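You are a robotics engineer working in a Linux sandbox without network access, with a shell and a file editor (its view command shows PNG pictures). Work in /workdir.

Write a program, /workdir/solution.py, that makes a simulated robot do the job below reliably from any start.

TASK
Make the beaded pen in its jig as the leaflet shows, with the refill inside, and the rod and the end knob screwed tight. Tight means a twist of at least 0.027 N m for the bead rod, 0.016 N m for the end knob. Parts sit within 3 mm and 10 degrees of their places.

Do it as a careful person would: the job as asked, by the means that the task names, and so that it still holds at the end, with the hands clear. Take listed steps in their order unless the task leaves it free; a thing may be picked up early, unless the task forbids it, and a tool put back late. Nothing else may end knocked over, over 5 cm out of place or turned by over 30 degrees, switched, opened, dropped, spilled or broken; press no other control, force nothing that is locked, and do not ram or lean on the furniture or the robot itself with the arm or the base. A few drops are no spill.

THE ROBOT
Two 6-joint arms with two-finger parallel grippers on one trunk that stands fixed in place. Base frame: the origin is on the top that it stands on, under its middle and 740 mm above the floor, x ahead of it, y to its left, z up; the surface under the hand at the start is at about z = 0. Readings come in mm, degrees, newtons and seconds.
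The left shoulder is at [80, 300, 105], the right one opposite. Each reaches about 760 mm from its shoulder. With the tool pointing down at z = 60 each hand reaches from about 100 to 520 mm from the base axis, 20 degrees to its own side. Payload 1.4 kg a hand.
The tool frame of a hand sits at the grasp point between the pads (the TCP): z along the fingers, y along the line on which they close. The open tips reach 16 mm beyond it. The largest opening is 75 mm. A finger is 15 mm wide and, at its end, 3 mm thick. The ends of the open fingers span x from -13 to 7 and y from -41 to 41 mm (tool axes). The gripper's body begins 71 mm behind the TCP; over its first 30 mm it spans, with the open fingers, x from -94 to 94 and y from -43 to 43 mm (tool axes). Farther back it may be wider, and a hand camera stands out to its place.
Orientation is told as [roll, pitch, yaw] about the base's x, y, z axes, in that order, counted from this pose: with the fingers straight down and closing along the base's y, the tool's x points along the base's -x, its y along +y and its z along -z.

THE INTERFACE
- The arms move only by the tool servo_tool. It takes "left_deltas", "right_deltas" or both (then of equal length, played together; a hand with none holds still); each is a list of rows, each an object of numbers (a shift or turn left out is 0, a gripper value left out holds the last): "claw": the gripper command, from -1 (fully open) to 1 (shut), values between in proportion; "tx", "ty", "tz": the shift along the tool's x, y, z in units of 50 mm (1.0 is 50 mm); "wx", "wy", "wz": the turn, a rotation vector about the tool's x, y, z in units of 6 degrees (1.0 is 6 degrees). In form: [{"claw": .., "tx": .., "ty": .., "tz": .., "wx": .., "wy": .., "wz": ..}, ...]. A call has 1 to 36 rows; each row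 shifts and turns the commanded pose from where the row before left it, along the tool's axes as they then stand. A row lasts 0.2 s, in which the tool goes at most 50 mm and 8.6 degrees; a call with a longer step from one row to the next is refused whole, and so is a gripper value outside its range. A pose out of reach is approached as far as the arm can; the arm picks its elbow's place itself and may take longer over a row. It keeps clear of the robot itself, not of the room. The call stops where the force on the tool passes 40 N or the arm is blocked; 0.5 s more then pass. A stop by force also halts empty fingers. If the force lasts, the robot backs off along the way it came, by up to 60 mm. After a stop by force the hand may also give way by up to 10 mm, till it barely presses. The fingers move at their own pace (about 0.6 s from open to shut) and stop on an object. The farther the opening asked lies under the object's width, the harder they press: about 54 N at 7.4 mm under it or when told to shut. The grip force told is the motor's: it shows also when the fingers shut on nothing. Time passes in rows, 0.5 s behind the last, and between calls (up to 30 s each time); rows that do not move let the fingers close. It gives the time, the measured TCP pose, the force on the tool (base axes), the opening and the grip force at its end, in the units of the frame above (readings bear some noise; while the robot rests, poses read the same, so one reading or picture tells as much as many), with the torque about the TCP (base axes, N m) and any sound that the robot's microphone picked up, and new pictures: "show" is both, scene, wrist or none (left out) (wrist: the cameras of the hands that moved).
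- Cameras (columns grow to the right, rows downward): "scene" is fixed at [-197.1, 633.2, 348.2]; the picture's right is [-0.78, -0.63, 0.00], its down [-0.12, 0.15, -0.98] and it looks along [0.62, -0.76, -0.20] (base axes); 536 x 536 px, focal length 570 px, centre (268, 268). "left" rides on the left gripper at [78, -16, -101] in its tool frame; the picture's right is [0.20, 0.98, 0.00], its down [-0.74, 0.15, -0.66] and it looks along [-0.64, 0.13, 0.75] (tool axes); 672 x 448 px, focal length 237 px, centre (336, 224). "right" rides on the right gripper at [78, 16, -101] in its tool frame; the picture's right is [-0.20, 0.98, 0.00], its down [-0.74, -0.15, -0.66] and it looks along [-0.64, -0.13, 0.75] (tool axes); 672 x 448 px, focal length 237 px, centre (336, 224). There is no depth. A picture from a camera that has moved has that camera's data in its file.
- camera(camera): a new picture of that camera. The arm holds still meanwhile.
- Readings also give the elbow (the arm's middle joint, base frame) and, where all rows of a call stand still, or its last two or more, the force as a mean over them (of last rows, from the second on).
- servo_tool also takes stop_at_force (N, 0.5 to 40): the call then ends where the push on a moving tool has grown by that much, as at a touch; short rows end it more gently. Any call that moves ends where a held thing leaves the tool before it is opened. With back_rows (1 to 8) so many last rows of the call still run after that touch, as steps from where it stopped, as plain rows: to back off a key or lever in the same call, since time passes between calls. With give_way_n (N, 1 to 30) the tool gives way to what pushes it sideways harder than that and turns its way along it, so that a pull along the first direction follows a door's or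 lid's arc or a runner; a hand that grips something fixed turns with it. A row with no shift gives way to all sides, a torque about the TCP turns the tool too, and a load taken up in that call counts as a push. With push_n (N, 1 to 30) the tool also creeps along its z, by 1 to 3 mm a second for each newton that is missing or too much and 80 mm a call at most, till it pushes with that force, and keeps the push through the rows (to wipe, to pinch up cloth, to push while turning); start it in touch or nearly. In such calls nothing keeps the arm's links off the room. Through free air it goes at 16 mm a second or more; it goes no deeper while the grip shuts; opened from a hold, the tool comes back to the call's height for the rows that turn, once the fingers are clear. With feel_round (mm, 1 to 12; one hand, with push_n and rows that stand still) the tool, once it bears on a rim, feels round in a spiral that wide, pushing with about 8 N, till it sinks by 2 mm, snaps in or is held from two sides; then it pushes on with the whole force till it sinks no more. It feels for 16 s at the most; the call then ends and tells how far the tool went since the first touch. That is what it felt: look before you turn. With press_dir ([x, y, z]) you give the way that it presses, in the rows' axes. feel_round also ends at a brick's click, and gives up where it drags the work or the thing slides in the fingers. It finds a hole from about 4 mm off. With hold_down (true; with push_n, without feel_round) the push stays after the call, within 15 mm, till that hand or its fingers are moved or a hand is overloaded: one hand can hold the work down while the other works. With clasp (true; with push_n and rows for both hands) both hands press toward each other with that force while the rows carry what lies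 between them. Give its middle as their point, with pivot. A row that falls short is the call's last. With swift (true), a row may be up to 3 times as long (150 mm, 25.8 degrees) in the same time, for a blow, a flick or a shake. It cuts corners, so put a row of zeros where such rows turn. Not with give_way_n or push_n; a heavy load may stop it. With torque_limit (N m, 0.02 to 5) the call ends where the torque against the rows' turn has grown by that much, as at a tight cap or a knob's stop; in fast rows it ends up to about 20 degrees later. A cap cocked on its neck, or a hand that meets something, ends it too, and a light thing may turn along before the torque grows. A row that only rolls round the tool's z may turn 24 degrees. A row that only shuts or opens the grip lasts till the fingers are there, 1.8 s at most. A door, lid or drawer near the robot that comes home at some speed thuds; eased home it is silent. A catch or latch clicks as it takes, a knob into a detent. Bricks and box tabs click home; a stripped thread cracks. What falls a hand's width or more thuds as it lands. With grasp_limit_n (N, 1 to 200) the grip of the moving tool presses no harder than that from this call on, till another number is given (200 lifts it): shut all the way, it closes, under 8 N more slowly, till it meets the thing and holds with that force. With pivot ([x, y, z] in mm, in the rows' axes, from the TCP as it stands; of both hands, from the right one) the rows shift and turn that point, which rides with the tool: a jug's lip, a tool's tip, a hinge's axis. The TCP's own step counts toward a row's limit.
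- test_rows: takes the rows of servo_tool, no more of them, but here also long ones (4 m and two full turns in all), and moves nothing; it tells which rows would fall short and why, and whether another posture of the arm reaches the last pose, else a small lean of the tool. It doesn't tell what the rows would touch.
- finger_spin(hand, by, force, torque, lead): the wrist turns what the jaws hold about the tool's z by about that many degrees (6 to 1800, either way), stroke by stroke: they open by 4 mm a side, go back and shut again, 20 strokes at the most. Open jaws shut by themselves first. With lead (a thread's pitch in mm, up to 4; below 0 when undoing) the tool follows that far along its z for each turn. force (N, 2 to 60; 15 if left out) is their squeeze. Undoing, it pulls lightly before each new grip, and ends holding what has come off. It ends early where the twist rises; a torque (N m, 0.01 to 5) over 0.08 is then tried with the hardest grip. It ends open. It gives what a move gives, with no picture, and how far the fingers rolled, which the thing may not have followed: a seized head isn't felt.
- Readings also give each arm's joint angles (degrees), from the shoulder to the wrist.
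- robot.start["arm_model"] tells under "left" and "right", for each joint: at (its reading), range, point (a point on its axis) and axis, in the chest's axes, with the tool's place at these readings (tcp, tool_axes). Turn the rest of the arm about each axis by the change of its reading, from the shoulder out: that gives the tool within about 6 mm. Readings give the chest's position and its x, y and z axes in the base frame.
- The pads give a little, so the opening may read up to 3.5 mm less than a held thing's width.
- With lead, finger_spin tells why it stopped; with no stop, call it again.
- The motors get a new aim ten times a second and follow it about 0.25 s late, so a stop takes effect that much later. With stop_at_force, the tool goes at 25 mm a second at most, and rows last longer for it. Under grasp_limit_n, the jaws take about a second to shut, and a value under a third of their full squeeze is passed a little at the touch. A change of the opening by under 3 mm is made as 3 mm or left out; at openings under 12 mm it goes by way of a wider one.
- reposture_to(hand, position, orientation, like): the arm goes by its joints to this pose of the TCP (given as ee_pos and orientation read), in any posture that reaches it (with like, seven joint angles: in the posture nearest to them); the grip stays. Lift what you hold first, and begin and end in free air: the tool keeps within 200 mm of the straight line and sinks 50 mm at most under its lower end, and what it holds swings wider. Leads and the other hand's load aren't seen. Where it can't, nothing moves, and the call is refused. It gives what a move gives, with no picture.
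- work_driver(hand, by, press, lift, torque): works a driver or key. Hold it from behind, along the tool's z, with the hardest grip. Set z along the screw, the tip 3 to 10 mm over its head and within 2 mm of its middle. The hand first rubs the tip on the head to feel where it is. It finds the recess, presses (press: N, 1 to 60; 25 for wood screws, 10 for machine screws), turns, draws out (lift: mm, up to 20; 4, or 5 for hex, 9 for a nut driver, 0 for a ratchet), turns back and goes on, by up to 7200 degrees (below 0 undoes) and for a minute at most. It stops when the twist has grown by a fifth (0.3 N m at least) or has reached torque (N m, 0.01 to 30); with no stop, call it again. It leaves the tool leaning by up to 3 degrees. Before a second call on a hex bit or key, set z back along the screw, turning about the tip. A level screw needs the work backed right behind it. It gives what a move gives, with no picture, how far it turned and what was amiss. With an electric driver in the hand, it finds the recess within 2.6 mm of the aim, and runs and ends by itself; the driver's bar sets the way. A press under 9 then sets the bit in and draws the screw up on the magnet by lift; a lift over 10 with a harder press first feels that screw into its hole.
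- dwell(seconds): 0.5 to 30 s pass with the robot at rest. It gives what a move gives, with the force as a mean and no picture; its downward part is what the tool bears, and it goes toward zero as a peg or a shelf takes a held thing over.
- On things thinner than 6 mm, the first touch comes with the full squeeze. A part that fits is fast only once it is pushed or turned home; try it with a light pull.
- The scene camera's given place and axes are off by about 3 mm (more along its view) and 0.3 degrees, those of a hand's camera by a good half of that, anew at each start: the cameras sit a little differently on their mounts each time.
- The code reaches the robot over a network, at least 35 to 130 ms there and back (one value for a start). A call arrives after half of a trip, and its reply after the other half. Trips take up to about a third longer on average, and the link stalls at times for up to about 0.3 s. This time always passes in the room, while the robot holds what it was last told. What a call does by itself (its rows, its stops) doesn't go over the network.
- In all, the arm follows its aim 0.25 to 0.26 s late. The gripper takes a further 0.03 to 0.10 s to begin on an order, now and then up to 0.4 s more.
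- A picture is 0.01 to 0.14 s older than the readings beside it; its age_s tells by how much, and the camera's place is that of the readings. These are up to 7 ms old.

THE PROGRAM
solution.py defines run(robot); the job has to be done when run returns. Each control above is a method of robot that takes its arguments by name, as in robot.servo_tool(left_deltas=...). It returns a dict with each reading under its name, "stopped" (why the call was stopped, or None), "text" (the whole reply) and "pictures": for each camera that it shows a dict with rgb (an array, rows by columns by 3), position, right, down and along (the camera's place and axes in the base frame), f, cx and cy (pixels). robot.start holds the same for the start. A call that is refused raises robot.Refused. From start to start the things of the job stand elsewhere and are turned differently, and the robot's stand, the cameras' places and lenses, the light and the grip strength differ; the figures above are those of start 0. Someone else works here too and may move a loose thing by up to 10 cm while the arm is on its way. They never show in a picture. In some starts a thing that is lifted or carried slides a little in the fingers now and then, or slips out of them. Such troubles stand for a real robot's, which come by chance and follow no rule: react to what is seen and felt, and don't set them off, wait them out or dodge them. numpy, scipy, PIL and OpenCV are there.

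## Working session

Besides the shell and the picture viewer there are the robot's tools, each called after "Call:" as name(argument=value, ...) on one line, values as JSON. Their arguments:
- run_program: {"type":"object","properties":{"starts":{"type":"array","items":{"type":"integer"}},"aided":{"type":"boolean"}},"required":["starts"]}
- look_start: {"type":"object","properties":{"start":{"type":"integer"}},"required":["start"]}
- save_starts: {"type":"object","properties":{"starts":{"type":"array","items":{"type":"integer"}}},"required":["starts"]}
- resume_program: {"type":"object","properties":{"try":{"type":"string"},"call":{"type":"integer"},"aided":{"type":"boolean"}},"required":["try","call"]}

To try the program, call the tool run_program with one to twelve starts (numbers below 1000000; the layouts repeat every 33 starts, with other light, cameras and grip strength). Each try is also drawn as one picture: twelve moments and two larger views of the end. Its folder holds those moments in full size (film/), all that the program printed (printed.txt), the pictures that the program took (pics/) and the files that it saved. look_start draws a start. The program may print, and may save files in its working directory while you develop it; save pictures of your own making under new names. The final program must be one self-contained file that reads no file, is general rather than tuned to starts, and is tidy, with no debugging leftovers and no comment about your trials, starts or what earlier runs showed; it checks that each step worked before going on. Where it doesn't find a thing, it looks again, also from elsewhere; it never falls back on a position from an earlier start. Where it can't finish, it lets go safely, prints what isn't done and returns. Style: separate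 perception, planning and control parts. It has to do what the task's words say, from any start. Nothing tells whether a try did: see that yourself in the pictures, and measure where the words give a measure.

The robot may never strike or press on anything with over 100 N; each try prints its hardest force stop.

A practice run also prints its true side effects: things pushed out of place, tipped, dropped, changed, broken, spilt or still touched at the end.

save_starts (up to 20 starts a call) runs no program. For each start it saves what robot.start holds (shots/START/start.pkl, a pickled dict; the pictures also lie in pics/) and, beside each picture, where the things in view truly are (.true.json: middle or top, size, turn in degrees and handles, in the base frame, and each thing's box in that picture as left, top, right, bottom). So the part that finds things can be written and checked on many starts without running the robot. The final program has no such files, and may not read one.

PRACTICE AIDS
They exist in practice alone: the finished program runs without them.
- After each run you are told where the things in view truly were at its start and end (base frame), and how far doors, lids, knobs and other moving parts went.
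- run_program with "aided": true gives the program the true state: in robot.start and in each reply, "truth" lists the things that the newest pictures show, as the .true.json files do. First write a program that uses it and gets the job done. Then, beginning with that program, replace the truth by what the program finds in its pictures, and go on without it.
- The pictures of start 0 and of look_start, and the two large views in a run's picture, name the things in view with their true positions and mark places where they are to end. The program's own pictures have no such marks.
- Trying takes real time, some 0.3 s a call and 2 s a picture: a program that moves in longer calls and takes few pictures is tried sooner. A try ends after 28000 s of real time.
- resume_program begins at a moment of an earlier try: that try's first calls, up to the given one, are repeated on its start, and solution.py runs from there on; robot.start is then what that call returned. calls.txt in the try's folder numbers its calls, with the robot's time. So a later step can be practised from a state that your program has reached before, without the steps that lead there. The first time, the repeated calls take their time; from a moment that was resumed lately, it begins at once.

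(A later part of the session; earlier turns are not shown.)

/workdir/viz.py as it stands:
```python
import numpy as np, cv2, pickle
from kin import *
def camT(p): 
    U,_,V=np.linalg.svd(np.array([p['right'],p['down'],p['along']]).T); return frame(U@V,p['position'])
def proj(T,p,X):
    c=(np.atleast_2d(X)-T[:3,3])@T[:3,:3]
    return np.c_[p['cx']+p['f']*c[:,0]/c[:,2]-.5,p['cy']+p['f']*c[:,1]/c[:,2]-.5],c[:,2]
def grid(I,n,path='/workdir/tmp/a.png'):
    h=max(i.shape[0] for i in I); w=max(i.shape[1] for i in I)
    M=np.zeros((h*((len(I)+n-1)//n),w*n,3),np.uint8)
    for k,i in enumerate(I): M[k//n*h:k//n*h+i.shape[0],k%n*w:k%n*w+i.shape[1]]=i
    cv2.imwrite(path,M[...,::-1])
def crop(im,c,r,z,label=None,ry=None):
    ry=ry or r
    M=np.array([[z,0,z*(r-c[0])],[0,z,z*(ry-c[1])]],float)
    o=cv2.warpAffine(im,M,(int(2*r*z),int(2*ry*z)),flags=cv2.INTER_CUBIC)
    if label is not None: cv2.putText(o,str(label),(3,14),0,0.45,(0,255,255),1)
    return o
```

```bash
cd /workdir && cat src/50_planning.py src/60_arm.py lab.py vv.py
```

```text
# ======================================================================================
# Planning: clearance and paths
# ======================================================================================

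class Solid:
    """A convex body that tells how far points are from it."""

    def __init__(self, corners):
        self.corners = np.asarray(corners, float)
        self.normals = np.unique(np.vstack([ConvexHull(corners).equations[:, :3], ALL_ROUND]).round(4), axis=0)
        self.offsets = (self.corners @ self.normals.T).max(0)

    def distance(self, points):
        return (points @ self.normals.T - self.offsets).max(-1)


class Leaflet(Solid):
    """The leaflet on its stand, with balls along the edges that a hand's faces could meet."""

    def __init__(self, pose):
        super().__init__(to_world(pose, LEAFLET))
        self.edges = np.array([np.r_[self.corners[a] + share * (self.corners[b] - self.corners[a]), 0]
                               for a, b in ((1, 2), (5, 6), (2, 6)) for share in np.linspace(0, 1, 20)])


FINGER_SOLIDS = [Solid(piece) for piece in FINGER_PIECES]
HAND_SOLIDS = [Solid(piece) for piece in HAND_PIECES]


def hand_gaps(tools, opening, balls):
    """For each tool pose, how far the fingers and how far the rest of the hand stay from some balls."""
    local = (balls[:, :3] - tools[:, None, :3, 3]) @ tools[:, :3, :3]
    near = (np.abs(local - [3, 0, -87]) < np.array([103, 62, 103]) + FAR + balls[:, 3:]).all(-1)
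    rows, columns = np.nonzero(near)
    points = local[rows, columns]
    beside = np.column_stack([points[:, 0], np.abs(points[:, 1]) - opening / 2, points[:, 2]])
    gaps = np.full((2, len(tools)), FAR)
    for gap, solids, at in zip(gaps, (FINGER_SOLIDS, HAND_SOLIDS), (beside, points)):
        np.minimum.at(gap, rows, np.min([solid.distance(at) for solid in solids], 0) - balls[columns, 3])
    return gaps


def ball_gaps(moving, balls):
    """For each row of moving balls, how far they stay from the other balls."""
    a, b = moving[..., :3], balls[:, :3]
    squares = (a * a).sum(-1)[..., None] + (b * b).sum(-1) - 2 * a @ b.T
    return (np.sqrt(np.maximum(squares, 0)) - moving[..., 3:] - balls[:, 3]).min((1, 2))


def carried(tools, balls):
    """Balls that ride with a tool, for each of its poses."""
    places = balls[:, :3] @ np.swapaxes(tools[:, :3, :3], 1, 2) + tools[:, None, :3, 3]
    return np.concatenate([places, np.broadcast_to(balls[:, 3:], places.shape[:2] + (1,))], -1)


def link_balls(skeleton):
    """Balls along the links of an arm, for each row of joint places."""
    places = [skeleton[:, k] + share * (skeleton[:, k + 1] - skeleton[:, k])
              for k, count in ((1, 5), (2, 5), (3, 2), (4, 1)) for share in np.arange(count) / count]
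    places = np.stack(places, 1)
    return np.concatenate([places, np.full(places.shape[:2] + (1,), 46.0)], -1)


class Room:
    """What one arm has to keep clear of, as things stand now."""

    def __init__(self, scene, arm, other, opening=None, ignore=(), load=None):
        self.calibration, self.leaflet = arm.calibration, scene.leaflet
        self.opening = arm.opening if opening is None else opening
        self.load = arm.load if load is None else load
        self.corners = np.pad(np.vstack(hand_pieces(self.opening)), ((0, 0), (0, 1)))
        self.things = np.vstack([FIXTURES] + [part.balls() for part in scene.parts if part not in ignore])
        self.robot = np.vstack([other.balls(), np.r_[arm.calibration.skeleton(arm.joints)[0, 0], 75.0]])

    def gaps(self, joints):
        """For rows of motor angles: the gap at the fingertips and their load, and that of all the rest."""
        tools = self.calibration.tools(joints)
        links = link_balls(self.calibration.skeleton(joints))[:, 4:]
        corners = carried(tools, self.corners)[..., :3]
        fingers, hand = hand_gaps(tools, self.opening, self.things)
        fine = [fingers, (corners[..., 2] - surface_under(corners)).min(1)]
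        coarse = [hand, hand_gaps(tools, self.opening, self.robot).min(0) - 10, links[..., 2].min(1) - 70,
                  ball_gaps(links, self.robot[:-1]) - 10, ball_gaps(links, self.things[self.things[:, 2] > 60])]
        if self.leaflet:
            coarse += [self.leaflet.distance(corners).min(1) - 5, self.leaflet.distance(links[..., :3]).min(1) - 51,
                       hand_gaps(tools, self.opening, self.leaflet.edges).min(0) - 5]
        if self.load:
            load = carried(tools, self.load.balls())
            fine += [ball_gaps(load, self.things), (load[..., 2] - load[..., 3] - surface_under(load)).min(1)]
            coarse += [ball_gaps(load, self.robot)]
        return np.min(fine, 0), np.min(coarse, 0)

    def gap(self, joints):
        return np.minimum(*self.gaps(joints))


def joint_line(start, goal, step=1.5):
    count = int(np.abs(goal - start).max() / step) + 1
    return start + np.arange(1, count + 1)[:, None] / count * (goal - start)


def free_path(room, chain, start, goal, margin=18.0):
    """Motor angles that lead from start to goal through free air, by way of random stops if need be."""
    ends = np.array([start, goal])
    end_gaps = room.gap(ends)

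    def is_free(a, b):
        line = joint_line(a, b)
        away = np.abs(line[:, None] - ends).max(-1)
        return (room.gap(line) >= np.minimum(margin, (end_gaps - 1 + 0.5 * away).min(1))).all()

    def route(tree, index):
        return [] if index is None else [tree[index][0]] + route(tree, tree[index][1])

    def join(tree, joints):
        for index in np.argsort([np.abs(node - joints).sum() for node, _ in tree])[:2]:
            if is_free(tree[index][0], joints):
                tree.append((joints, index))
                return True
        return False

    random = np.random.default_rng(0)
    trees, stops = ([(start, None)], [(goal, None)]), [start, goal] if is_free(start, goal) else None
    for attempt in range(0 if stops else 400):
        width = min(1.0, 0.15 + attempt / 60)
        joints = start + random.random() * (goal - start) + width * random.normal([0, -12, -12, 0, 0, 0], 20)
        if chain.spare(joints) > 2 and room.gap(joints)[0] > margin and all([join(tree, joints) for tree in trees]):
            stops = route(trees[0], len(trees[0]) - 1)[::-1] + route(trees[1], len(trees[1]) - 1)[1:]
            break
    if not stops:
        raise Trouble("there is no free way for the arm")
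    legs = []
    while len(stops) > 1:
        reach = next(k for k in range(len(stops) - 1, 0, -1) if k == 1 or is_free(stops[0], stops[k]))
        legs.append(joint_line(stops[0], stops[reach]))
        stops = stops[reach:]
    return legs


# ======================================================================================
# Control: the arms
# ======================================================================================

class Arm:
    """One arm: its readings, its camera and its moves, in true poses of the world frame."""

    def __init__(self, robot, side, scene):
        self.robot, self.side, self.scene = robot, side, scene
        self.chain = Chain(robot.start, side)
        self.calibration = Calibration(self.chain)
        self.other = self.load = None
        self.mounts = []
        self.tint = table_tint(robot.start["pictures"][side])
        self.read(robot.start)
        self.aim = self.joints

    def read(self, reading):
        self.reading = reading
        self.joints = self.chain.read(reading, self.side)
        self.opening = reading[self.side + "_opening"]
        self.calibration.follow(self.joints)

    @property
    def tool(self):
        return self.calibration.tools(self.joints)[0]

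    def balls(self):
        tool = self.tool[None]
        balls = [link_balls(self.calibration.skeleton(self.joints))[0], carried(tool, hand_balls(self.opening))[0]]
        return np.vstack(balls + ([carried(tool, self.load.balls())[0]] if self.load else []))

    def room(self, **changes):
        return Room(self.scene, self, self.other, **changes)

    def outward(self, point):
        """The azimuth from the arm's foot to a point."""
        return azimuth_of(np.asarray(point) - self.calibration.skeleton(self.joints)[0, 0])

    def solve(self, poses, spare=2.0):
        """Motor angles for a row of poses, and which of them keep off the ends of the joints."""
        poses = np.reshape(poses, (-1, 4, 4))
        guess = np.tile(Calibration.USUAL_JOINTS.astype(float), (len(poses), 1))
        guess[:, 0] = self.chain.axes[0, 2] * self.outward(poses[:, :3, 3])
        joints, reached = self.calibration.motors(poses, guess)
        return joints, reached & (self.chain.spare(joints) > spare)

    def take_in(self, picture):
        """A view from a picture of this hand's camera, with the hands hidden in it."""
        told, measured = camera_on_tool(picture, read_pose(self.reading, self.side), self.opening)
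        if measured is not None and self.opening > 74 and len(self.mounts) < 9:
            self.mounts.append(measured[:3, 3])
            self.calibration.mount = frame(told[:3, :3], np.median(self.mounts, 0))
        elif not self.mounts:
            self.calibration.mount = told
        view = View(picture, self.calibration.mount, self.tint)
        for piece in hand_pieces(self.opening)[:7]:
            view.hide(piece, 2)
        view.side, view.tool = self.side, self.tool
        view.pose = view.tool @ self.calibration.mount
        return view

    def look(self):
        view = self.take_in(self.robot.camera(camera=self.side)["pictures"][self.side])
        self.calibration.register(view)
        for piece in hand_pieces(self.other.opening):
            view.hide(to_world(self.other.tool, piece), 2)
        return view

    def send(self, rows, **options):
        """Plays rows; tells whether they ran to their end."""
        for first in range(0, len(rows), 36):
            reply = self.robot.servo_tool(**{self.side + "_deltas": rows[first:first + 36]}, **options)
            self.read(reply)
            self.other.read(reply)
            if reply["stopped"] or np.abs(self.joints - self.aim).max() > 4 and first + 36 >= len(rows):
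                self.aim = self.joints
                return False
        return True

    def rows_along(self, path, speed, spin):
        """Rows that follow a path of motor angles, easing in and out, at mm and degrees a second."""
        path = np.vstack([self.aim, path])
        poses = self.chain.forward(path)[0]
        steps = pose_error(poses[1:], poses[:-1])
        times = np.max([np.linalg.norm(steps[:, :3], axis=1) / speed, np.linalg.norm(steps[:, 3:], axis=1) / spin,
                        np.abs(np.diff(path, axis=0)).max(1) / (1.5 * spin)], 0)
        clock = np.r_[0, np.cumsum(times + 1e-9)]
        count = int(clock[-1] / 0.2) + (3 if clock[-1] > 0.6 else 1)
        shares = np.minimum(np.minimum(np.arange(count), np.arange(count)[::-1]) + 1, 3 if count > 5 else 1)
        marks = np.r_[0, np.cumsum(shares)] / shares.sum() * clock[-1]
        poses = self.chain.forward(np.column_stack([np.interp(marks, clock, column) for column in path.T]))[0]
        moves = np.linalg.inv(poses[:-1]) @ poses[1:]
        values = np.hstack([moves[:, :3, 3] / 50, turn_vector(moves[:, :3, :3]) / 6])
        self.aim = path[-1]
        return [dict(zip(("tx", "ty", "tz", "wx", "wy", "wz"), row)) for row in values.tolist()]

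    def travel(self, joints, opening=None):
        """Goes through free air to some motor angles, setting the fingers on the way."""
        wider = self.opening if opening is None else max(opening, self.opening)
        legs = free_path(self.room(opening=wider), self.chain, self.joints, joints)
        rows = [row for leg in legs for row in self.rows_along(leg, 130 if self.load else 190, 36)]
        if opening is not None:
            rows[0]["claw"] = 1 - opening / 37.5
        if not self.send(rows + [{}] * max(0, 4 - len(rows))):
            raise Trouble("the %s arm was stopped on its way" % self.side)

    def glide(self, poses, speed=40.0, **options):
        """Follows a row of poses; tells whether it came to their end."""
        joints, reached = self.solve(poses, 0.5)
        if not reached.all():
            raise Trouble("a place is out of the %s arm's reach" % self.side)
        return self.send(self.rows_along(joints, speed, 36), **options)

    def slide(self, goal, spot=(0, 0, 0), speed=40.0, **options):
        return self.glide(between(self.calibration.tools(self.aim)[0], goal, spot), speed, **options)

    def settle(self, goal, spot=(0, 0, 0), tolerance=0.4, tries=4):
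        """Nudges the command until a spot of the tool is where it would be at the goal; tells the miss."""
        for attempt in range(tries + 1):
            miss = to_world(goal, spot) - to_world(self.tool, spot)
            if np.linalg.norm(miss) < tolerance or attempt == tries:
                return miss
            wanted = self.solve(shifted(self.tool, miss))[0][0]
            self.send(self.rows_along(self.aim + 0.8 * (wanted - self.joints), 40, 36))

    def fingers(self, opening, force=None):
        """Opens the fingers to a width, or shuts them with a force."""
        options = {} if force is None else {"grasp_limit_n": force}
        self.send([{"claw": 1 - opening / 37.5}, {}], **options)
        return self.opening


"""dev helpers around pen.py"""
import sys,os,pickle,time; sys.path.insert(0,'/workdir')
import pen
from pen import *
np.set_printoptions(precision=2,suppress=True,linewidth=220)
NAMES={'teal bead':TEAL,'yellow bead':YELLOW,'purple bead':PURPLE,'pink bead':PINK,'spacer bead':SPACER,'end knob':KNOB,'white bead':TEAL,'orange bead':TEAL}
class Tap:
    """counts calls, keeps the truth"""
    def __init__(s,robot):
        s._r=robot; s.start=dict(robot.start); s.Refused=robot.Refused; s.n=0; s.truth=robot.start.get('truth'); s.last=robot.start
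    def __getattr__(s,k):
        if k.startswith('_'): raise AttributeError(k)
        f=getattr(s._r,k)
        def g(**kw):
            r=f(**kw); s.n+=1
            if r.get('truth'): s.truth=r['truth']
            if k!='camera':
                s.last=r
                odd=[l for l in r['text'].split('\n') if not l.startswith(('t:','left_','right_','chest ','left joints allow','right joints allow'))]
                if odd or r.get('stopped'): print('   [%d %s] %s %s'%(s.n,k,r.get('stopped'),' | '.join(odd)[:400]))
            return r
        return g
    def __getstate__(s): return {'n':s.n,'truth':s.truth}
    def __setstate__(s,d): s.__dict__.update(d)
def things(t):
    if isinstance(t,dict):
        if 'things' in t: return t['things']
        return [x for v in t.values() for x in things(v)]
    return list(t or [])
def keep(view,tag):
    os.makedirs('views',exist_ok=True)
    n=len(os.listdir('views'))
    d=dict(view.__dict__); d['rgb']=view.rgb.astype(np.uint8); d['hidden']=np.packbits(view.hidden)
    pickle.dump(d,open('views/%03d_%s.pkl'%(n,tag),'wb'))
    return view
def load_view(p):
    d=pickle.load(open(p,'rb')); v=View.__new__(View); v.__dict__.update(d); v.rgb=v.rgb.astype(np.float32)
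    v.hidden=np.unpackbits(d['hidden']).reshape(v.rgb.shape[:2]); return v
def views(run,pat='*'):
    import glob
    return [load_view(p) for p in sorted(glob.glob('/workdir/runs/%s/views/*%s*.pkl'%(run,pat)))]
class Lf(Solid):
    def __init__(s,pose):
        c=to_world(pose,[[x,y,z] for y in(-210,210) for x,z in((-96,0),(-96,12),(96,0),(96,265),(60,265))])
        Solid.__init__(s,c); s.edges=np.array([np.r_[c[i]+t*(c[k]-c[i]),0] for i,k in((1,4),(6,9),(4,9)) for t in np.linspace(0,1,20)])
def setup(robot):
    R=Tap(robot); scene=Scene(); A={h:Arm(R,h,scene) for h in('left','right')}
    L,Rt=A['left'],A['right']; L.other=Rt; Rt.other=L
    T=things(robot.start['truth']); 
    for h,a in A.items():
        sg=1 if h=='left' else -1
        a.take_in(robot.start['pictures'][h])
        a.slide(tool_pose([375,300*sg,150],0,3),speed=100); a.slide(tool_pose([240,210*sg,195],-25*sg,10),speed=150)
    v=L.take_in(R.camera(camera='left')['pictures']['left']); st=find_station(v); print('station',st[:3,3],turn_vector(st[:3,:3]))
    rod=[t for t in T if t['name']=='bead rod'][0]; O=np.array(rod['centre'])*[1,1,0]-[0,200,0]; print('true',O)
    for a in A.values(): a.calibration.placement=np.linalg.inv(st)
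    for t in T:
        c=np.array(t['centre'])-O
        if t['name'] in NAMES: scene.parts.append(Part(NAMES[t['name']],c))
        if t['name']=='leaflet': scene.leaflet=Lf(frame(turn([0,0,t['yaw']+90]),c*[1,1,0]))
    scene.parts+=[Part(ROD,np.r_[ROD_STAND,8]),Part(REFILL,np.r_[SLEEVE,8])]
    for h,a in A.items():
        sg=1 if h=='left' else -1
        print(h,keep(a.look(),'cal').screws)
        for p,az,ln in(([-90,110*sg,170],-45*sg,12),([-130,250*sg,150],0,0),([-60,280*sg,150],-50*sg,10),([-20,150*sg,170],-10*sg,20),([-140,130*sg,110],-10*sg,-5)):
            p=np.array(p,float); 
            q,ok=a.solve(tool_pose(p,az,ln))
            if not ok[0] or a.room().gap(q)[0]<15: print('skip',p); continue
            a.travel(q[0]); T0=a.tool; v=keep(a.look(),'cal'); print(h,v.screws,pose_error(v.tool,T0))
        a.calibration.rework()
        a.travel(a.solve(tool_pose(np.array([220,330*sg,180])-O,0,10))[0][0])
    return R,scene,A,O
def view_at(a,target,dist,off,azs,leans,tag):
    # target appears at tool spot
    C=[(az,ln) for az in azs for ln in leans]
    P=np.array([tool_pose(target,a.outward(target)+az,ln,[off,0,dist]) for az,ln in C])
    q,ok=a.solve(P); g=a.room().gap(q); good=np.flatnonzero(ok&(g>8))
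    if not len(good): print('no view',tag); return
    a.travel(q[good[0]]); T0=a.tool; v=keep(a.look(),tag); print(tag,C[good[0]],v.screws,pose_error(v.tool,T0)); return v
def rect(v,c,w,h,res=12,axis=UP,lines=5,label=''):
    """picture on the plane through c that holds axis and faces the camera"""
    c=np.array(c,float); n=v.eye-c; u=unit(np.cross(axis,n))
    X,Z=np.meshgrid(np.arange(-w,w,1/res),np.arange(h,-h,-1/res))
    im=np.clip(v.sample(v.project(c+X[...,None]*u+Z[...,None]*axis))*1.3,0,255).astype(np.uint8).copy()
    if lines:
      for x in range(-(w//lines)*lines,w,lines): cv2.line(im,(int((x+w)*res),0),(int((x+w)*res),8 if x else 20),(0,255,255),1)
      for z in range(int(np.ceil((c[2]-h)/lines))*lines,int(c[2]+h),lines):
        y=int((h-(z-c[2]))*res); cv2.line(im,(0,y),(12,y),(0,255,255),1); cv2.putText(im,str(z),(14,y+4),0,0.4,(0,255,255),1)
    cv2.putText(im,label+' el%.0f'%(90-angle_between(n,UP)),(40,34),0,0.45,(255,255,255),1)
    return im
def tr(R,O,*names):
    for t in things(R.truth):
        if any(n in t['name'] for n in names): print('   TRUE',t['name'],np.array(t['centre'])-O,'yaw',t['yaw'],'tilt',t['tilt'],{k:v for k,v in t.items() if k not in('name','centre','yaw','tilt','size','box','foot_top_z')})
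def observe(a,target,gap=25):
    C=[(d,off,az,ln) for d in(70,90,110,140,170) for off in (30,10,50) for ln in(50,40,60,30) for az in(0,20,-20,40,-40)]
    P=np.array([tool_pose(target,a.outward(target)+az,ln,[off,0,d]) for d,off,az,ln in C])
    q,ok=a.solve(P); g=a.room().gap(q); good=np.flatnonzero(ok&(g>gap)); print('observe',C[good[0]])
    a.travel(q[good[0]])
def save(R,*x):
    pickle.dump((R,)+x,open('state_%d.pkl'%R.n,'wb')); print('state',R.n)
def restore(robot,path):
    x=pickle.load(open('/workdir/runs/'+path,'rb')); R=x[0]; R._r=robot; R.start=robot.start; R.Refused=robot.Refused; R.last=robot.start
    return x

_send=Arm.send
VERB=[1.0]
def send(self,rows,**o):
    aim=self.aim; ok=_send(self,rows,**o); d=self.joints-aim
    if np.abs(d).max()>VERB[0]: print('   [%d] %s off aim'%(self.robot.n,self.side),d,'rows',len(rows),'F',self.reading[self.side+'_ft_force'])
    return ok
Arm.send=send
import sys,glob,os; sys.path.insert(0,'/workdir')
from lab import *
from viz import grid
def show(run,pats,n=3,flip=True,scale=1.0):
    F=[f for p in pats for f in sorted(glob.glob('/workdir/runs/%s/views/%s.pkl'%(run,p if p[0].isdigit() else '*_'+p)))]
    I=[]
    for f in F:
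        im=np.clip(load_view(f).rgb*1.2,0,255).astype(np.uint8)
        if flip: im=im[::-1,::-1].copy()
        if scale!=1: im=cv2.resize(im,None,fx=scale,fy=scale,interpolation=cv2.INTER_AREA)
        cv2.putText(im,os.path.basename(f)[:-4],(4,16),0,0.55,(0,255,255),1); I.append(im)
    grid(I,n)
if __name__=='__main__': show(sys.argv[1],sys.argv[2:])
```

View /workdir/start0/pics/000_scene.png

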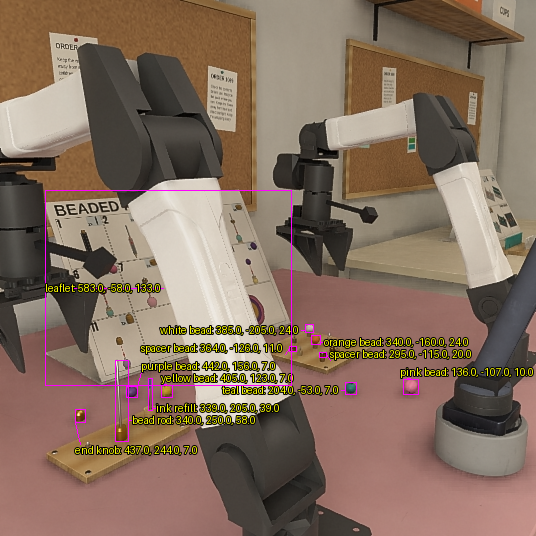

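```bash
cd /workdir && ls runs | tail -30 && ls runs/014* && cat runs/014*/printed.txt | head -60; ls tmp; cat solution.py; python3 -c "
import json;d=json.load(open('shots/0/pics/000_scene.true.json'));
for t in (d if isinstance(d,list) else d['things']): print(t)" 2>&1 | cut -c1-260
```

```text
002_start1
004_start0
005_start0
005_start2
006_start11
006_start13
006_start2
007_start11
008_start11
009_start11
010_start11
011_start11
012_start11
013_start11
014_start11
015_start3
016_start0
016_start20
016_start24
016_start28
016_start35
016_start6
calls.txt
film
film.png
pics
printed.txt
solution.py
state_49.pkl
state_61.pkl
state_80.pkl
views
station [368. -53.   0.] [0. 0. 6.]
true [340. -50.   0.]
left 6
left 7 [15.14  2.16  0.38  0.45 -0.13  0.07]
left 7 [ 1.64 -0.07 -0.02  0.27 -0.09 -0.13]
left 3 [-1.1   0.88 -0.21  0.15  0.19  0.01]
left 8 [-0.65  0.15 -0.34  0.18  0.16 -0.02]
left 4 [ 1.31 -0.85  0.35 -0.26 -0.17  0.06]
right 8
right 5 [-5.17 -1.13 -0.73  0.    0.32  0.14]
right 7 [ 3.56  1.7  -0.15 -0.23  0.08  0.1 ]
right 4 [-1.08  0.2  -0.2   0.25  0.21 -0.46]
right 6 [-1.2   0.32 -0.39 -0.01  0.13 -0.05]
right 6 [ 0.81  0.36 -0.21  0.03 -0.2  -0.01]
miss [-0.85  0.19  0.65]
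open 2.0 13.2
   [43] left off aim [-0.19  0.34 -1.03  0.65 -0.31 -0.25] rows 1 F [1.0, 0.0, 1.1]
miss [-0.27  0.72 -2.58]
observe (110, 10, -20, 60)
   TRUE ink refill [  0.   0. 115.] yaw -90.0 tilt 2 {}
   TRUE pen barrel [ 0.  0. 44.] yaw -90.0 tilt 0 {}
state 49
79 [-1.4   0.58 77.46] [-0.08  0.37 -0.29  0.39 -0.2   0.19]
76 [-1.    0.11 75.72] [-0.14  0.46 -0.7   0.62 -0.23  0.15]
73 [-1.03  0.27 70.87] [-0.1   0.53 -0.4   0.38 -0.19  0.17]
70 [-1.37  0.67 68.36] [-0.11  0.47 -0.43  0.51 -0.22  0.16]
[-0.64  0.23 34.71] [ 0.01  0.49 -0.53  0.53 -0.01  0.2 ]
   TRUE ink refill [ 0.  0. 54.] yaw -90.0 tilt 0 {}
   TRUE pen barrel [ 0.  0. 44.] yaw -90.0 tilt 0 {}
[-0.88  0.29 33.77] [ 0.13  0.43 -0.23  0.29  0.2   0.27]
state 61
miss [-1.22  1.04 -0.68]
open 2.0 23.3
   TRUE bead rod [  1. 201.  58.] yaw -91.0 tilt 0 {}
   [74] left off aim [-1.07 -0.45  0.58  2.7   1.   -4.1 ] rows 15 F [0.4, 6.8, -2.2]
   [76] left off aim [-0.94  0.82 -2.38  2.61  1.81 -2.81] rows 3 F [-0.7, 12.5, -4.2]
   [77] left off aim [-1.63  1.89 -5.65 -1.19  2.   -7.6 ] rows 3 F [0.3, 17.7, -3.6]
   [78] left off aim [ 0.37  2.   -1.23  6.99  1.67  4.21] rows 3 F [6.8, 8.2, 0.5]
   [79] left off aim [-0.3  -2.42  2.36 -8.22 -0.75 -6.39] rows 6 F [-3.0, 22.7, -5.7]
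miss [-26.64  29.85 -12.32]
   TRUE bead rod [ 24. -30. 152.] yaw -64.0 tilt 7 {}
   TRUE pen barrel [ 0.  0. 44.] yaw -90.0 tilt 0 {}
state 80
a.png
an1.py
an2.py
an3.py
an4.py
b.png
col.py
dry.py
m.png
mont.py
pnp.pkl
reach.py
shots.pkl
t1.py
t2.py
t3.py
t4.py
tab.py
tips.py
v1.py
v2.py
v3.py
v4.py
import sys; sys.path.insert(0,'/workdir')
from lab import *
import json
def run(robot):
    VERB[0]=2
    R=Tap(robot); scene=Scene(); A={h:Arm(R,h,scene) for h in('left','right')}
    L,Rt=A['left'],A['right']; L.other=Rt; Rt.other=L
    for h,a in A.items():
        sg=1 if h=='left' else -1
        a.take_in(robot.start['pictures'][h])
        a.slide(tool_pose([375,300*sg,150],0,3),speed=100); a.slide(tool_pose([220,230*sg,195],-25*sg,10),speed=150)
    v=L.take_in(R.camera(camera='left')['pictures']['left']); st=find_station(v)
    for a in A.values(): a.calibration.placement=np.linalg.inv(st)
    scene.parts+=[Part(ROD,np.r_[ROD_STAND,8]),Part(REFILL,np.r_[SLEEVE,8])]
    for h,a in A.items():
        sg=1 if h=='left' else -1; out=[]
        for k,(p,az,ln) in enumerate((([220,230,195],-25,10),([310,330,170],-70,10),([250,120,180],-45,12),([165,110,160],-10,0),([320,70,175],-15,22),([330,310,170],5,18),([170,330,150],10,-3))):
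            q,ok=a.chain.inverse(tool_pose(np.array(p)*[1,sg,1],az*sg,ln)[None],Calibration.USUAL_JOINTS)
            if not ok[0] or a.chain.spare(q)[0]<2 or a.room().gap(q)[0]<15: print('skip',p,q); continue
            if k: a.travel(q[0])
            T0=a.tool; v=keep(a.look(),'cal'); out.append('%d:%.1f'%(v.screws,np.linalg.norm(pose_error(v.tool,T0)[:3])))
        print(h,*out)
    save(R,scene,A,things(robot.start['truth']),things(R.truth))
{'name': 'ink refill', 'centre': [339.0, 205.0, 39.0], 'size': [3.0, 3.0, 62.0], 'yaw': -90.0, 'tilt': 2, 'foot_top_z': [8.0, 70.0], 'box': [148, 378, 152, 410]}
{'name': 'teal bead', 'centre': [204.0, -53.0, 7.0], 'size': [16.0, 16.0, 14.0], 'yaw': -156.0, 'tilt': 0, 'foot_top_z': [0.0, 14.0], 'box': [345, 382, 356, 394]}
{'name': 'spacer bead', 'centre': [295.0, -115.0, 20.0], 'size': [12.0, 12.0, 5.0], 'yaw': -90.0, 'tilt': 0, 'foot_top_z': [17.0, 22.0], 'box': [319, 352, 326, 357]}
{'name': 'pink bead', 'centre': [136.0, -107.0, 10.0], 'size': [21.0, 21.0, 20.0], 'yaw': -52.0, 'tilt': 57, 'foot_top_z': [-7.0, 27.0], 'box': [403, 379, 418, 394]}
{'name': 'spacer bead', 'centre': [364.0, -126.0, 11.0], 'size': [12.0, 12.0, 5.0], 'yaw': -93.0, 'tilt': 0, 'foot_top_z': [8.0, 13.0], 'box': [289, 346, 296, 351]}
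{'name': 'yellow bead', 'centre': [405.0, 123.0, 7.0], 'size': [16.0, 16.0, 14.0], 'yaw': -144.0, 'tilt': 0, 'foot_top_z': [0.0, 14.0], 'box': [161, 385, 172, 397]}
{'name': 'purple bead', 'centre': [442.0, 156.0, 7.0], 'size': [16.0, 16.0, 14.0], 'yaw': -169.0, 'tilt': 0, 'foot_top_z': [0.0, 14.0], 'box': [126, 386, 137, 397]}
{'name': 'bead rod', 'centre': [340.0, 250.0, 58.0], 'size': [14.0, 14.0, 100.0], 'yaw': -90.0, 'tilt': 0, 'foot_top_z': [8.0, 108.0], 'box': [115, 360, 128, 441]}
{'name': 'end knob', 'centre': [437.0, 244.0, 7.0], 'size': [12.0, 12.0, 13.0], 'yaw': -122.0, 'tilt': 0, 'foot_top_z': [0.0, 13.0], 'box': [75, 409, 85, 422]}
{'name': 'white bead', 'centre': [385.0, -205.0, 24.0], 'size': [16.0, 16.0, 14.0], 'yaw': -90.0, 'tilt': 0, 'foot_top_z': [17.0, 31.0], 'box': [305, 324, 313, 332]}
{'name': 'orange bead', 'centre': [340.0, -160.0, 24.0], 'size': [16.0, 16.0, 14.0], 'yaw': -90.0, 'tilt': 0, 'foot_top_z': [17.0, 31.0], 'box': [311, 335, 320, 344]}
{'name': 'leaflet', 'centre': [583.0, -58.0, 133.0], 'size': [420.0, 193.0, 265.0], 'yaw': -96.0, 'tilt': 0, 'foot_top_z': [0.0, 265.0], 'box': [45, 190, 291, 385]}
```

```bash
cd /workdir && cat runs/014_start11/solution.py; cat tmp/tab.py; python3 tmp/tab.py 2>&1 | cut -c1-220 | head -50
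```

```text
import sys; sys.path.insert(0,'/workdir')
from lab import *
def run(robot):
    R,scene,A,O=setup(robot)
    L,Rt=A['left'],A['right']
    rod,refill=scene.parts[-2:]
    spot=np.array([1.5,0,11.])
    g=np.array([-1.5,155,64.]); az=L.outward([0,70,0]); ln=22
    G=tool_pose(g,az,ln,spot)
    L.travel(L.solve(shifted(G,[0,0,35]))[0][0],opening=24); keep(L.look(),'h1')
    L.slide(G); keep(L.look(),'g1'); print('miss',L.settle(G,spot)); 
    print('open',L.fingers(0,10),L.reading['left_grip_force'])
    T=L.tool; L.load=Part(REFILL,np.array([-1.5,155,8.])).moved(np.linalg.inv(T)); scene.parts.remove(refill)
    L.slide(shifted(T,[0,0,30]),speed=30); L.slide(shifted(T,[0,0,90]),speed=80)
    foot=L.load.place
    H=tool_pose([-0.7,0,82],az,ln,foot)
    L.slide(H,speed=100); keep(L.look(),'r0'); print('miss',L.settle(H,foot))
    observe(Rt,[0,0,90],12); keep(Rt.look(),'r1'); keep(L.look(),'r1l'); tr(R,O,'refill','barrel')
    save(R,scene,A,O)
    for z in (79,76,73,70):
        L.slide(tool_pose([-0.7,0,z],az,ln,foot),speed=10); print(z,to_world(L.tool,foot),L.joints-L.aim); keep(Rt.look(),'d')
    H2=tool_pose([0,0,36],az,ln,foot)
    L.slide(H2,speed=25); print(to_world(L.tool,foot),L.joints-L.aim)
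    L.fingers(20); L.load=None; keep(Rt.look(),'r3'); tr(R,O,'refill','barrel');print(to_world(L.tool,foot),L.joints-L.aim)
    L.slide(shifted(L.tool,[0,0,50]),speed=80)
    save(R,scene,A,O)
    g=np.array([0,200,53.]); az=L.outward([0,100,0]); ln=20
    G=tool_pose(g,az,ln,spot); back=shifted(G,-40*heading(az)+[0,0,20])
    L.travel(L.solve(back)[0][0],opening=24); keep(L.look(),'h2')
    L.slide(G); keep(L.look(),'g2'); print('miss',L.settle(G,spot)); 
    print('open',L.fingers(0,20),L.reading['left_grip_force']); keep(L.look(),'g2c');tr(R,O,'rod')
    T=L.tool; L.load=rod.moved(np.linalg.inv(T)); scene.parts.remove(rod)
    L.slide(shifted(T,[0,0,25]),speed=30); L.slide(shifted(T,[0,0,90]),speed=80)
    foot=L.load.place; az=L.outward([0,0,0])+45
    H=tool_pose([0,0,90],az,ln,foot)
    L.slide(H,speed=80); keep(L.look(),'c0'); print('miss',L.settle(H,foot)); keep(Rt.look(),'c1');tr(R,O,'rod','barrel')
    save(R,scene,A,O)
import json,os,pickle
for s in list(range(36))+[66,67]:
    T={}
    for c in ['scene','left','right']:
        t=json.load(open(f'shots/{s}/pics/000_{c}.true.json'))
        for o in t['things']: T[(o['name'],tuple(o['centre']))]=o
    d=pickle.load(open(f'shots/{s}/start.pkl','rb'))
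    out=[]
    for (n,c),o in sorted(T.items()):
        if n in('ink refill','white bead','orange bead','pen barrel'): continue
        out.append(f"{n.split()[0][:4]}({c[0]:.0f},{c[1]:.0f},{c[2]:.0f}"+(f" T{o['tilt']}" if o['tilt'] else '')+(f" y{o['yaw']:.0f}" if n=='leaflet' else '')+')')
    if s>=20: print(s,' '.join(out), d['scene']['position'] if 'scene' in d else d['pictures']['scene']['position'])
20 bead(340,250,58) end(266,335,6 T90) leaf(570,-80,133 y-88) purp(413,9,7) spac(344,-130,11) spac(345,-196,11) spac(377,-174,11) teal(224,37,7) [-429.1  893.5  536.1]
21 bead(340,200,58) end(345,-30,15) leaf(617,-42,133 y-85) pink(312,-113,10) purp(264,40,7) spac(325,-170,11) spac(353,-251,11) spac(375,-182,11) teal(328,-347,7) yell(441,165,7) [ 91.4 161.1 979.3]
22 bead(340,150,58) end(246,-19,7) leaf(582,46,133 y-82) pink(421,-182,10) purp(297,28,7) spac(294,-229,11) spac(327,-227,11) spac(334,-295,11) teal(209,-41,7) yell(419,-20,7 T60) [  125.7 -1158.6   423.1]
23 bead(290,200,58) end(210,88,7) leaf(604,45,133 y-83) pink(304,100,10 T79) purp(174,66,7) spac(273,-243,11) spac(274,-180,11) spac(332,-182,11) teal(433,-156,7) yell(359,-115,7) [ 127.8  -96.8 1009.8]
24 bead(290,250,58) end(398,222,7) leaf(561,120,133 y-80) pink(290,-283,10 T180) purp(362,98,7) spac(245,-205,20) spac(254,-110,14 T47) spac(333,-171,14 T90) teal(330,-70,7) yell(283,142,7) [ 147.2 -769.6  417.4]
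25 bead(290,150,58) end(308,197,15) leaf(604,-63,133 y-87) pink(418,28,10) purp(230,-370,7 T80) spac(250,-289,11) spac(264,-221,11) spac(294,-292,11) yell(255,48,7) [-270.9 -632.7  471.8]
26 bead(340,200,58) leaf(650,23,133 y-96) pink(220,66,10) purp(475,10,7) spac(306,-240,11) spac(354,-254,11) teal(216,-94,7) yell(363,-299,7) [-536.3 -725.9  543.5]
27 bead(340,200,58) end(319,245,15) leaf(640,77,133 y-102) pink(361,-335,10) purp(266,161,7) spac(302,-175,11) spac(310,-258,11) spac(340,-243,11) teal(427,-131,7) yell(316,-78,7 T120) [-124.7 -744.5  344.4]
28 bead(290,200,58) end(232,6,7) leaf(514,86,133 y-90) pink(179,-99,10) purp(367,-101,7) spac(245,-210,20) spac(272,-244,11) spac(301,-165,11) teal(196,-34,7) yell(388,9,7) [ 1.000e-01 -3.540e+01  9.888e+02]
29 bead(340,150,58) end(260,40,7) leaf(587,41,133 y-87) pink(451,-53,10) purp(437,-117,7) spac(306,-248,11) spac(313,-293,11) spac(353,-219,11) teal(233,-244,7) yell(281,-42,7) [ 104.3  -25.  1007.1]
30 bead(290,150,58) end(162,61,7) leaf(549,41,133 y-72) pink(431,-260,10) purp(198,-289,7) spac(258,-219,11) spac(262,-293,11) teal(236,-139,7) yell(340,-174,7) [  191.9 -1202.2   533.7]
31 bead(340,250,58) end(211,-22,7) leaf(616,96,133 y-83) pink(242,-137,10) purp(333,128,7 T80) spac(306,-170,11) spac(350,-196,11) spac(375,-162,11) teal(464,-76,7) yell(341,-13,7) [  84.9 -225.8  933. ]
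32 bead(340,200,58) end(211,-19,7) leaf(593,80,133 y-106) pink(348,-34,18) purp(388,70,7) spac(318,-178,11) spac(368,-178,11) teal(421,-184,7) yell(471,-210,7) [-379.  -359.3  530.7]
33 bead(340,250,58) end(437,244,7) leaf(583,-58,133 y-96) pink(136,-107,10 T57) purp(442,156,7) spac(295,-115,20) spac(308,-167,11) spac(364,-126,11) teal(204,-53,7) yell(405,123,7) [ 28.2 103.8 957.9]
34 bead(290,150,58) end(434,-23,7) leaf(584,-154,133 y-93) pink(429,-180,10) purp(270,23,7) spac(254,-256,11) spac(286,-228,11) spac(299,-296,11) teal(164,-331,7) yell(163,-85,7) [-194.2  451.5  738.2]
35 bead(340,300,58) end(258,160,7) leaf(643,29,133 y-92) pink(405,74,10) purp(220,-93,7) spac(304,-80,11) spac(328,-154,11) spac(373,-88,11) teal(348,62,15) yell(380,-14,7) [ 49.7  50.8 952.3]
66 bead(340,250,58) end(437,244,7) leaf(583,-58,133 y-96) pink(136,-107,10 T57) purp(442,156,7) spac(295,-115,20) spac(364,-126,11) teal(204,-53,7) yell(405,123,7) [-194.   636.9  341.7]
67 bead(290,150,58) end(434,-23,7) leaf(584,-154,133 y-93) pink(429,-180,10) purp(270,23,7) spac(254,-256,11) spac(286,-228,11) spac(299,-296,11) teal(164,-331,7) yell(163,-85,7) [-189.6  453.7  740.5]
```

```bash
cd /workdir && cat runs/015_start3/solution.py | head -60; cat runs/015_start3/printed.txt | tail -40 | cut -c1-200; python3 - <<'E'
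import pickle
d=pickle.load(open('shots/0/start.pkl','rb'))
print(d['arm_model']['left']['range'])
E
cat tmp/t3.py; cat tmp/dry.py | head -40
```

```text
import sys; sys.path.insert(0,'/workdir')
from lab import *
def run(robot):
    VERB[0]=9
    R=Tap(robot); scene=Scene(); A={h:Arm(R,h,scene) for h in('left','right')}
    L,Rt=A['left'],A['right']; L.other=Rt; Rt.other=L
    rng=np.random.default_rng(1); out={}
    for a,sg in((L,1),(Rt,-1)):
        a.slide(tool_pose([375,300*sg,150],0,3),speed=100); a.slide(tool_pose([300,280*sg,195],-5*sg,15),speed=150)
        print('off',a.joints-a.aim)
        G=tool_pose([330,70*sg,190],-40*sg,25); q0=a.solve(G)[0][0]
        a.send(a.rows_along(joint_line(a.aim,q0),150,36)); print('off',a.joints-a.aim)
        J=a.chain.jacobian(q0)[1][0][:3]; print(J)
        for t in (0.5,1,2):
            a.read(R.dwell(seconds=t)); print('dwell',a.joints-a.aim)
        def rows(path):
            P=a.chain.forward(np.vstack([a.aim,path]))[0]; m=np.linalg.inv(P[:-1])@P[1:]; a.aim=path[-1]
            return [dict(zip(("tx","ty","tz","wx","wy","wz"),r)) for r in np.hstack([m[:,:3,3]/50,turn_vector(m[:,:3,:3])/6]).tolist()]
        d=np.array([1,1,-1,1,1,1.])
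        S={'direct':[0],'s1':[1.5,1.5,1.5,0],'s2':[1.5,1.5,1.5,.75,0],'s4':[1.5,1.5,1.5,1.1,.75,.37,0],'s8':[1.5,1.5,1.5]+list(np.linspace(1.5,0,9)[1:]),'small1':[.7,.7,.7,0],
           'dither':[1.5,1.5,-1,-1,.7,.7,-.5,-.5,.3,.3,-.15,0]}
        for k,s in S.items():
            E=[];E2=[]
            for i in range(10):
                q=q0+rng.normal(0,0.3,6)
                a.send(rows(q+np.array(s)[:,None]*d)); E.append(a.joints-a.aim)
                if i<3: a.read(R.dwell(seconds=1)); E2.append(a.joints-a.aim-E[-1])
            E=np.array(E); print(k,'mean',E.mean(0),'sd',E.std(0),'xyz sd',(E@J.T).std(0),'creep',np.abs(E2).max(0)); out[a.side,k]=E
        # slow ramps
        for j in range(6):
            tr=[]; a.send(rows(q0+np.array([1.5,1.5,0])[:,None]*d)); b=a.joints[j]
            for i in range(1,9):
                q=q0.copy(); q[j]-=0.1*i*d[j]; a.send(rows(q[None])); tr.append((b-a.joints[j])*d[j])
            for i in range(7,-1,-1):
                q=q0.copy(); q[j]-=0.1*i*d[j]; a.send(rows(q[None])); tr.append((b-a.joints[j])*d[j])
            print('J',j+1,np.array(tr))
        a.send(a.rows_along(joint_line(a.aim,a.solve(tool_pose([300,280*sg,195],-5*sg,15))[0][0]),150,36))
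[[-4.03  1.14 -2.37 -3.18  1.87 -0.49]
 [-4.77 -0.95  1.98  2.65  2.22 -0.59]
 [-0.   -5.89 -5.29 -1.01 -0.04  0.01]]
dwell [-0.1  -0.27  0.35  0.09 -0.08  0.04]
dwell [-0.09 -0.26  0.34  0.08 -0.09  0.04]
dwell [-0.09 -0.24  0.31  0.1  -0.09  0.04]
direct mean [-0.    0.06 -0.07  0.2   0.03 -0.01] sd [0.12 0.16 0.21 0.17 0.1  0.13] xyz sd [0.65 0.67 1.06] creep [0.05 0.03 0.03 0.02 0.03 0.08]
s1 mean [ 0.1   0.53 -0.39  0.28  0.12  0.12] sd [0.09 0.17 0.23 0.17 0.12 0.06] xyz sd [0.48 0.35 0.31] creep [0.02 0.01 0.01 0.   0.04 0.07]
s2 mean [ 0.14  0.52 -0.33  0.24  0.17  0.13] sd [0.14 0.15 0.16 0.16 0.15 0.12] xyz sd [0.6  0.55 0.51] creep [0.12 0.04 0.02 0.05 0.06 0.07]
s4 mean [0.19 0.24 0.   0.11 0.27 0.26] sd [0.13 0.17 0.25 0.19 0.15 0.18] xyz sd [0.53 0.43 0.44] creep [0.03 0.06 0.02 0.03 0.06 0.07]
s8 mean [ 0.03  0.78 -0.69  0.32  0.21  0.08] sd [0.15 0.22 0.28 0.22 0.09 0.13] xyz sd [1.29 0.47 0.47] creep [0.03 0.01 0.01 0.01 0.03 0.  ]
small1 mean [-0.22  1.12 -1.23  0.44 -0.01 -0.28] sd [0.1  0.15 0.18 0.11 0.13 0.11] xyz sd [0.48 0.55 0.39] creep [0.02 0.01 0.01 0.01 0.09 0.08]
dither mean [-0.34  0.76 -0.83  0.16 -0.1  -0.29] sd [0.09 0.15 0.24 0.22 0.15 0.13] xyz sd [0.46 0.36 0.44] creep [0.08 0.03 0.04 0.13 0.02 0.06]
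J 1 [0.06 0.14 0.5  0.5  0.65 0.72 0.69 0.74 0.74 0.69 0.6  0.55 0.52 0.38 0.35 0.13]
J 2 [0.19 0.18 0.16 0.19 0.2  0.67 0.64 0.66 0.66 0.65 0.66 0.64 0.64 0.65 0.66 0.61]
J 3 [ 0.01  0.25  0.22  0.55  0.61  1.04  0.99  1.1   0.73  0.73  0.32  0.12  0.15  0.15 -0.16 -0.37]
J 4 [ 0.01 -0.08 -0.08 -0.07  0.4   0.4   0.4   0.38  0.38  0.41  0.41  0.42  0.2   0.31  0.29  0.2 ]
J 5 [0.   0.38 0.38 0.4  0.4  0.59 0.6  1.22 1.22 0.83 0.87 0.87 0.88 0.88 0.6  0.62]
J 6 [-0.02 -0.02 -0.02  0.49  0.48  0.48  0.49  0.49  0.49  0.49  0.59  0.57  0.57  0.17  0.17  0.18]
off [-0.   -0.03  0.04  0.02 -0.03  0.09]
off [ 0.   -0.19 -0.16  0.6  -0.01  0.04]
[[-4.02  1.14 -2.37 -3.18  1.87 -0.5 ]
 [ 4.77  0.95 -1.98 -2.65 -2.22  0.59]
 [ 0.   -5.89 -5.29 -1.01 -0.04  0.01]]
dwell [-0.01 -0.21 -0.11  0.56 -0.    0.04]
dwell [-0.01 -0.19 -0.16  0.6  -0.    0.04]
dwell [-0.   -0.19 -0.17  0.59 -0.01  0.04]
direct mean [ 0.    0.05 -0.11  0.19  0.02 -0.03] sd [0.06 0.18 0.17 0.22 0.16 0.14] xyz sd [0.68 0.56 0.95] creep [0.02 0.03 0.05 0.02 0.01 0.07]
s1 mean [ 0.11  0.27 -0.11  0.11  0.12  0.14] sd [0.17 0.18 0.19 0.1  0.16 0.18] xyz sd [0.75 0.62 0.69] creep [0.1  0.38 0.3  0.32 0.21 0.21]
s2 mean [ 0.04  0.45 -0.3   0.27  0.03  0.11] sd [0.05 0.17 0.18 0.09 0.09 0.1 ] xyz sd [0.54 0.42 0.26] creep [0.05 0.02 0.01 0.02 0.07 0.08]
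s4 mean [ 0.15  0.26 -0.13  0.19  0.19  0.15] sd [0.08 0.2  0.2  0.14 0.1  0.14] xyz sd [0.47 0.43 0.44] creep [0.03 0.05 0.   0.09 0.09 0.07]
s8 mean [-0.07  0.56 -0.44  0.1   0.12 -0.1 ] sd [0.15 0.21 0.23 0.18 0.16 0.19] xyz sd [1.03 0.31 0.35] creep [0.02 0.01 0.01 0.   0.01 0.06]
small1 mean [-0.31  0.74 -0.69  0.13 -0.15 -0.37] sd [0.11 0.17 0.24 0.21 0.16 0.13] xyz sd [0.44 0.44 0.54] creep [0.01 0.02 0.01 0.01 0.07 0.  ]
dither mean [-0.43  0.64 -0.62  0.03 -0.28 -0.43] sd [0.08 0.06 0.13 0.1  0.14 0.16] xyz sd [0.37 0.42 0.43] creep [0.   0.01 0.01 0.   0.   0.  ]
J 1 [0.08 0.13 0.21 0.35 0.6  0.6  0.91 0.85 0.94 0.81 0.81 0.73 0.54 0.28 0.14 0.14]
J 2 [-0.05  0.32  0.43  0.42  0.46  0.77  0.88  0.94  0.94  0.93  0.94  0.95  0.98  0.91  0.92  0.72]
J 3 [-0.02  0.76  1.13  1.14  1.29  1.28  1.44  1.43  1.43  1.43  1.43  1.06  1.05  0.58  0.21  0.15]
J 4 [-0.03 -0.02 -0.23  0.38  0.37  0.38  0.38  0.66  0.67  0.62  0.63  0.72  0.4   0.3   0.32  0.34]
J 5 [-0.01  0.41  0.41  0.41  0.4   1.02  0.99  0.98  0.98  0.98  0.98  0.61  0.7   0.69  0.69  0.7 ]
J 6 [0.01 0.01 0.01 0.53 0.53 0.53 0.52 0.51 0.51 0.51 0.51 0.51 0.51 0.2  0.19 0.19]
[[-148.0, 173.0], [-88.0, 118.0], [0.0, 0.0], [2.0, 175.0], [-88.0, 88.0], [2.0, 178.0], [-118.0, 118.0]]
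import sys,glob; sys.path.insert(0,'/workdir')
from lab import *
from viz import grid,crop
I=[]
def draw(v,part,r=14,z=5,label=''):
    c=v.project(part.place); im=crop(np.clip(v.rgb*1.2,0,255).astype(np.uint8),c,r,z,label)
    for pc in part.shape.pieces:
        for p in outline(v,part,pc)[1]: cv2.circle(im,tuple(np.round((p-c+r)*z).astype(int)),0,(0,255,0),-1)
    cv2.circle(im,tuple(np.round((v.project(part.at(part.shape.height/2))-c+r)*z).astype(int)),2,(255,0,0),-1)
    return im
if __name__=='__main__':
  for st in (0,24,28,20,35,6):
    r=f'016_start{st}'; V=views(r); R,scene,A,T0,T1=pickle.load(open(glob.glob(f'runs/{r}/state*')[0],'rb'))
    O=np.array([t for t in T0 if t['name']=='bead rod'][0]['centre'])*[1,1,0]-[0,200,0]
    V=[v for v in V if v.screws]
    P=find_leaflet(V)
    for v in V:
        v.hide(to_world(P,LEAFLET),3)
        v.hide(body_of_revolution([(8,8),(8,25)],8)+[0,200,0],1); v.hide(body_of_revolution([(6,60),(6,82)],8),1)
    th=find_things(V,np.array([70,-480])-O[:2],np.array([600,480])-O[:2]); t1=time.time(); out=[]
    for c,p in th:
        f=recognise(V,c,p); q=f.part
        t=min(T0+T1,key=lambda t:np.linalg.norm(np.array(t['centre'])-O-q.place)); d=np.array(t['centre'])-O-q.place
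        out.append('%s/%s d%.1f t%.0f/%.0f s%.2f b%.2f'%(q.shape.name[:4],t['name'][:4],np.linalg.norm(d),angle_between(q.axis,UP),t['tilt'],f.support,f.bore))
        if st in(0,24,6): I+=[draw(v,q,label=out[-1][:9]) for v in best_views(V,q.place,2)]
    print(st,'%.1fs'%(time.time()-t1),' | '.join(out))
  grid(I,12)
import sys; sys.path.insert(0,'/workdir')
import pickle,runpy,os
st=pickle.load(open('/workdir/shots/11/start.pkl','rb'))
class F:
    start=st
    def servo_tool(s,**k): return st
    def camera(s,camera): return {'pictures':{camera:None}}
os.chdir('/workdir/tmp')
runpy.run_path('/workdir/solution.py')['run'](F())
```

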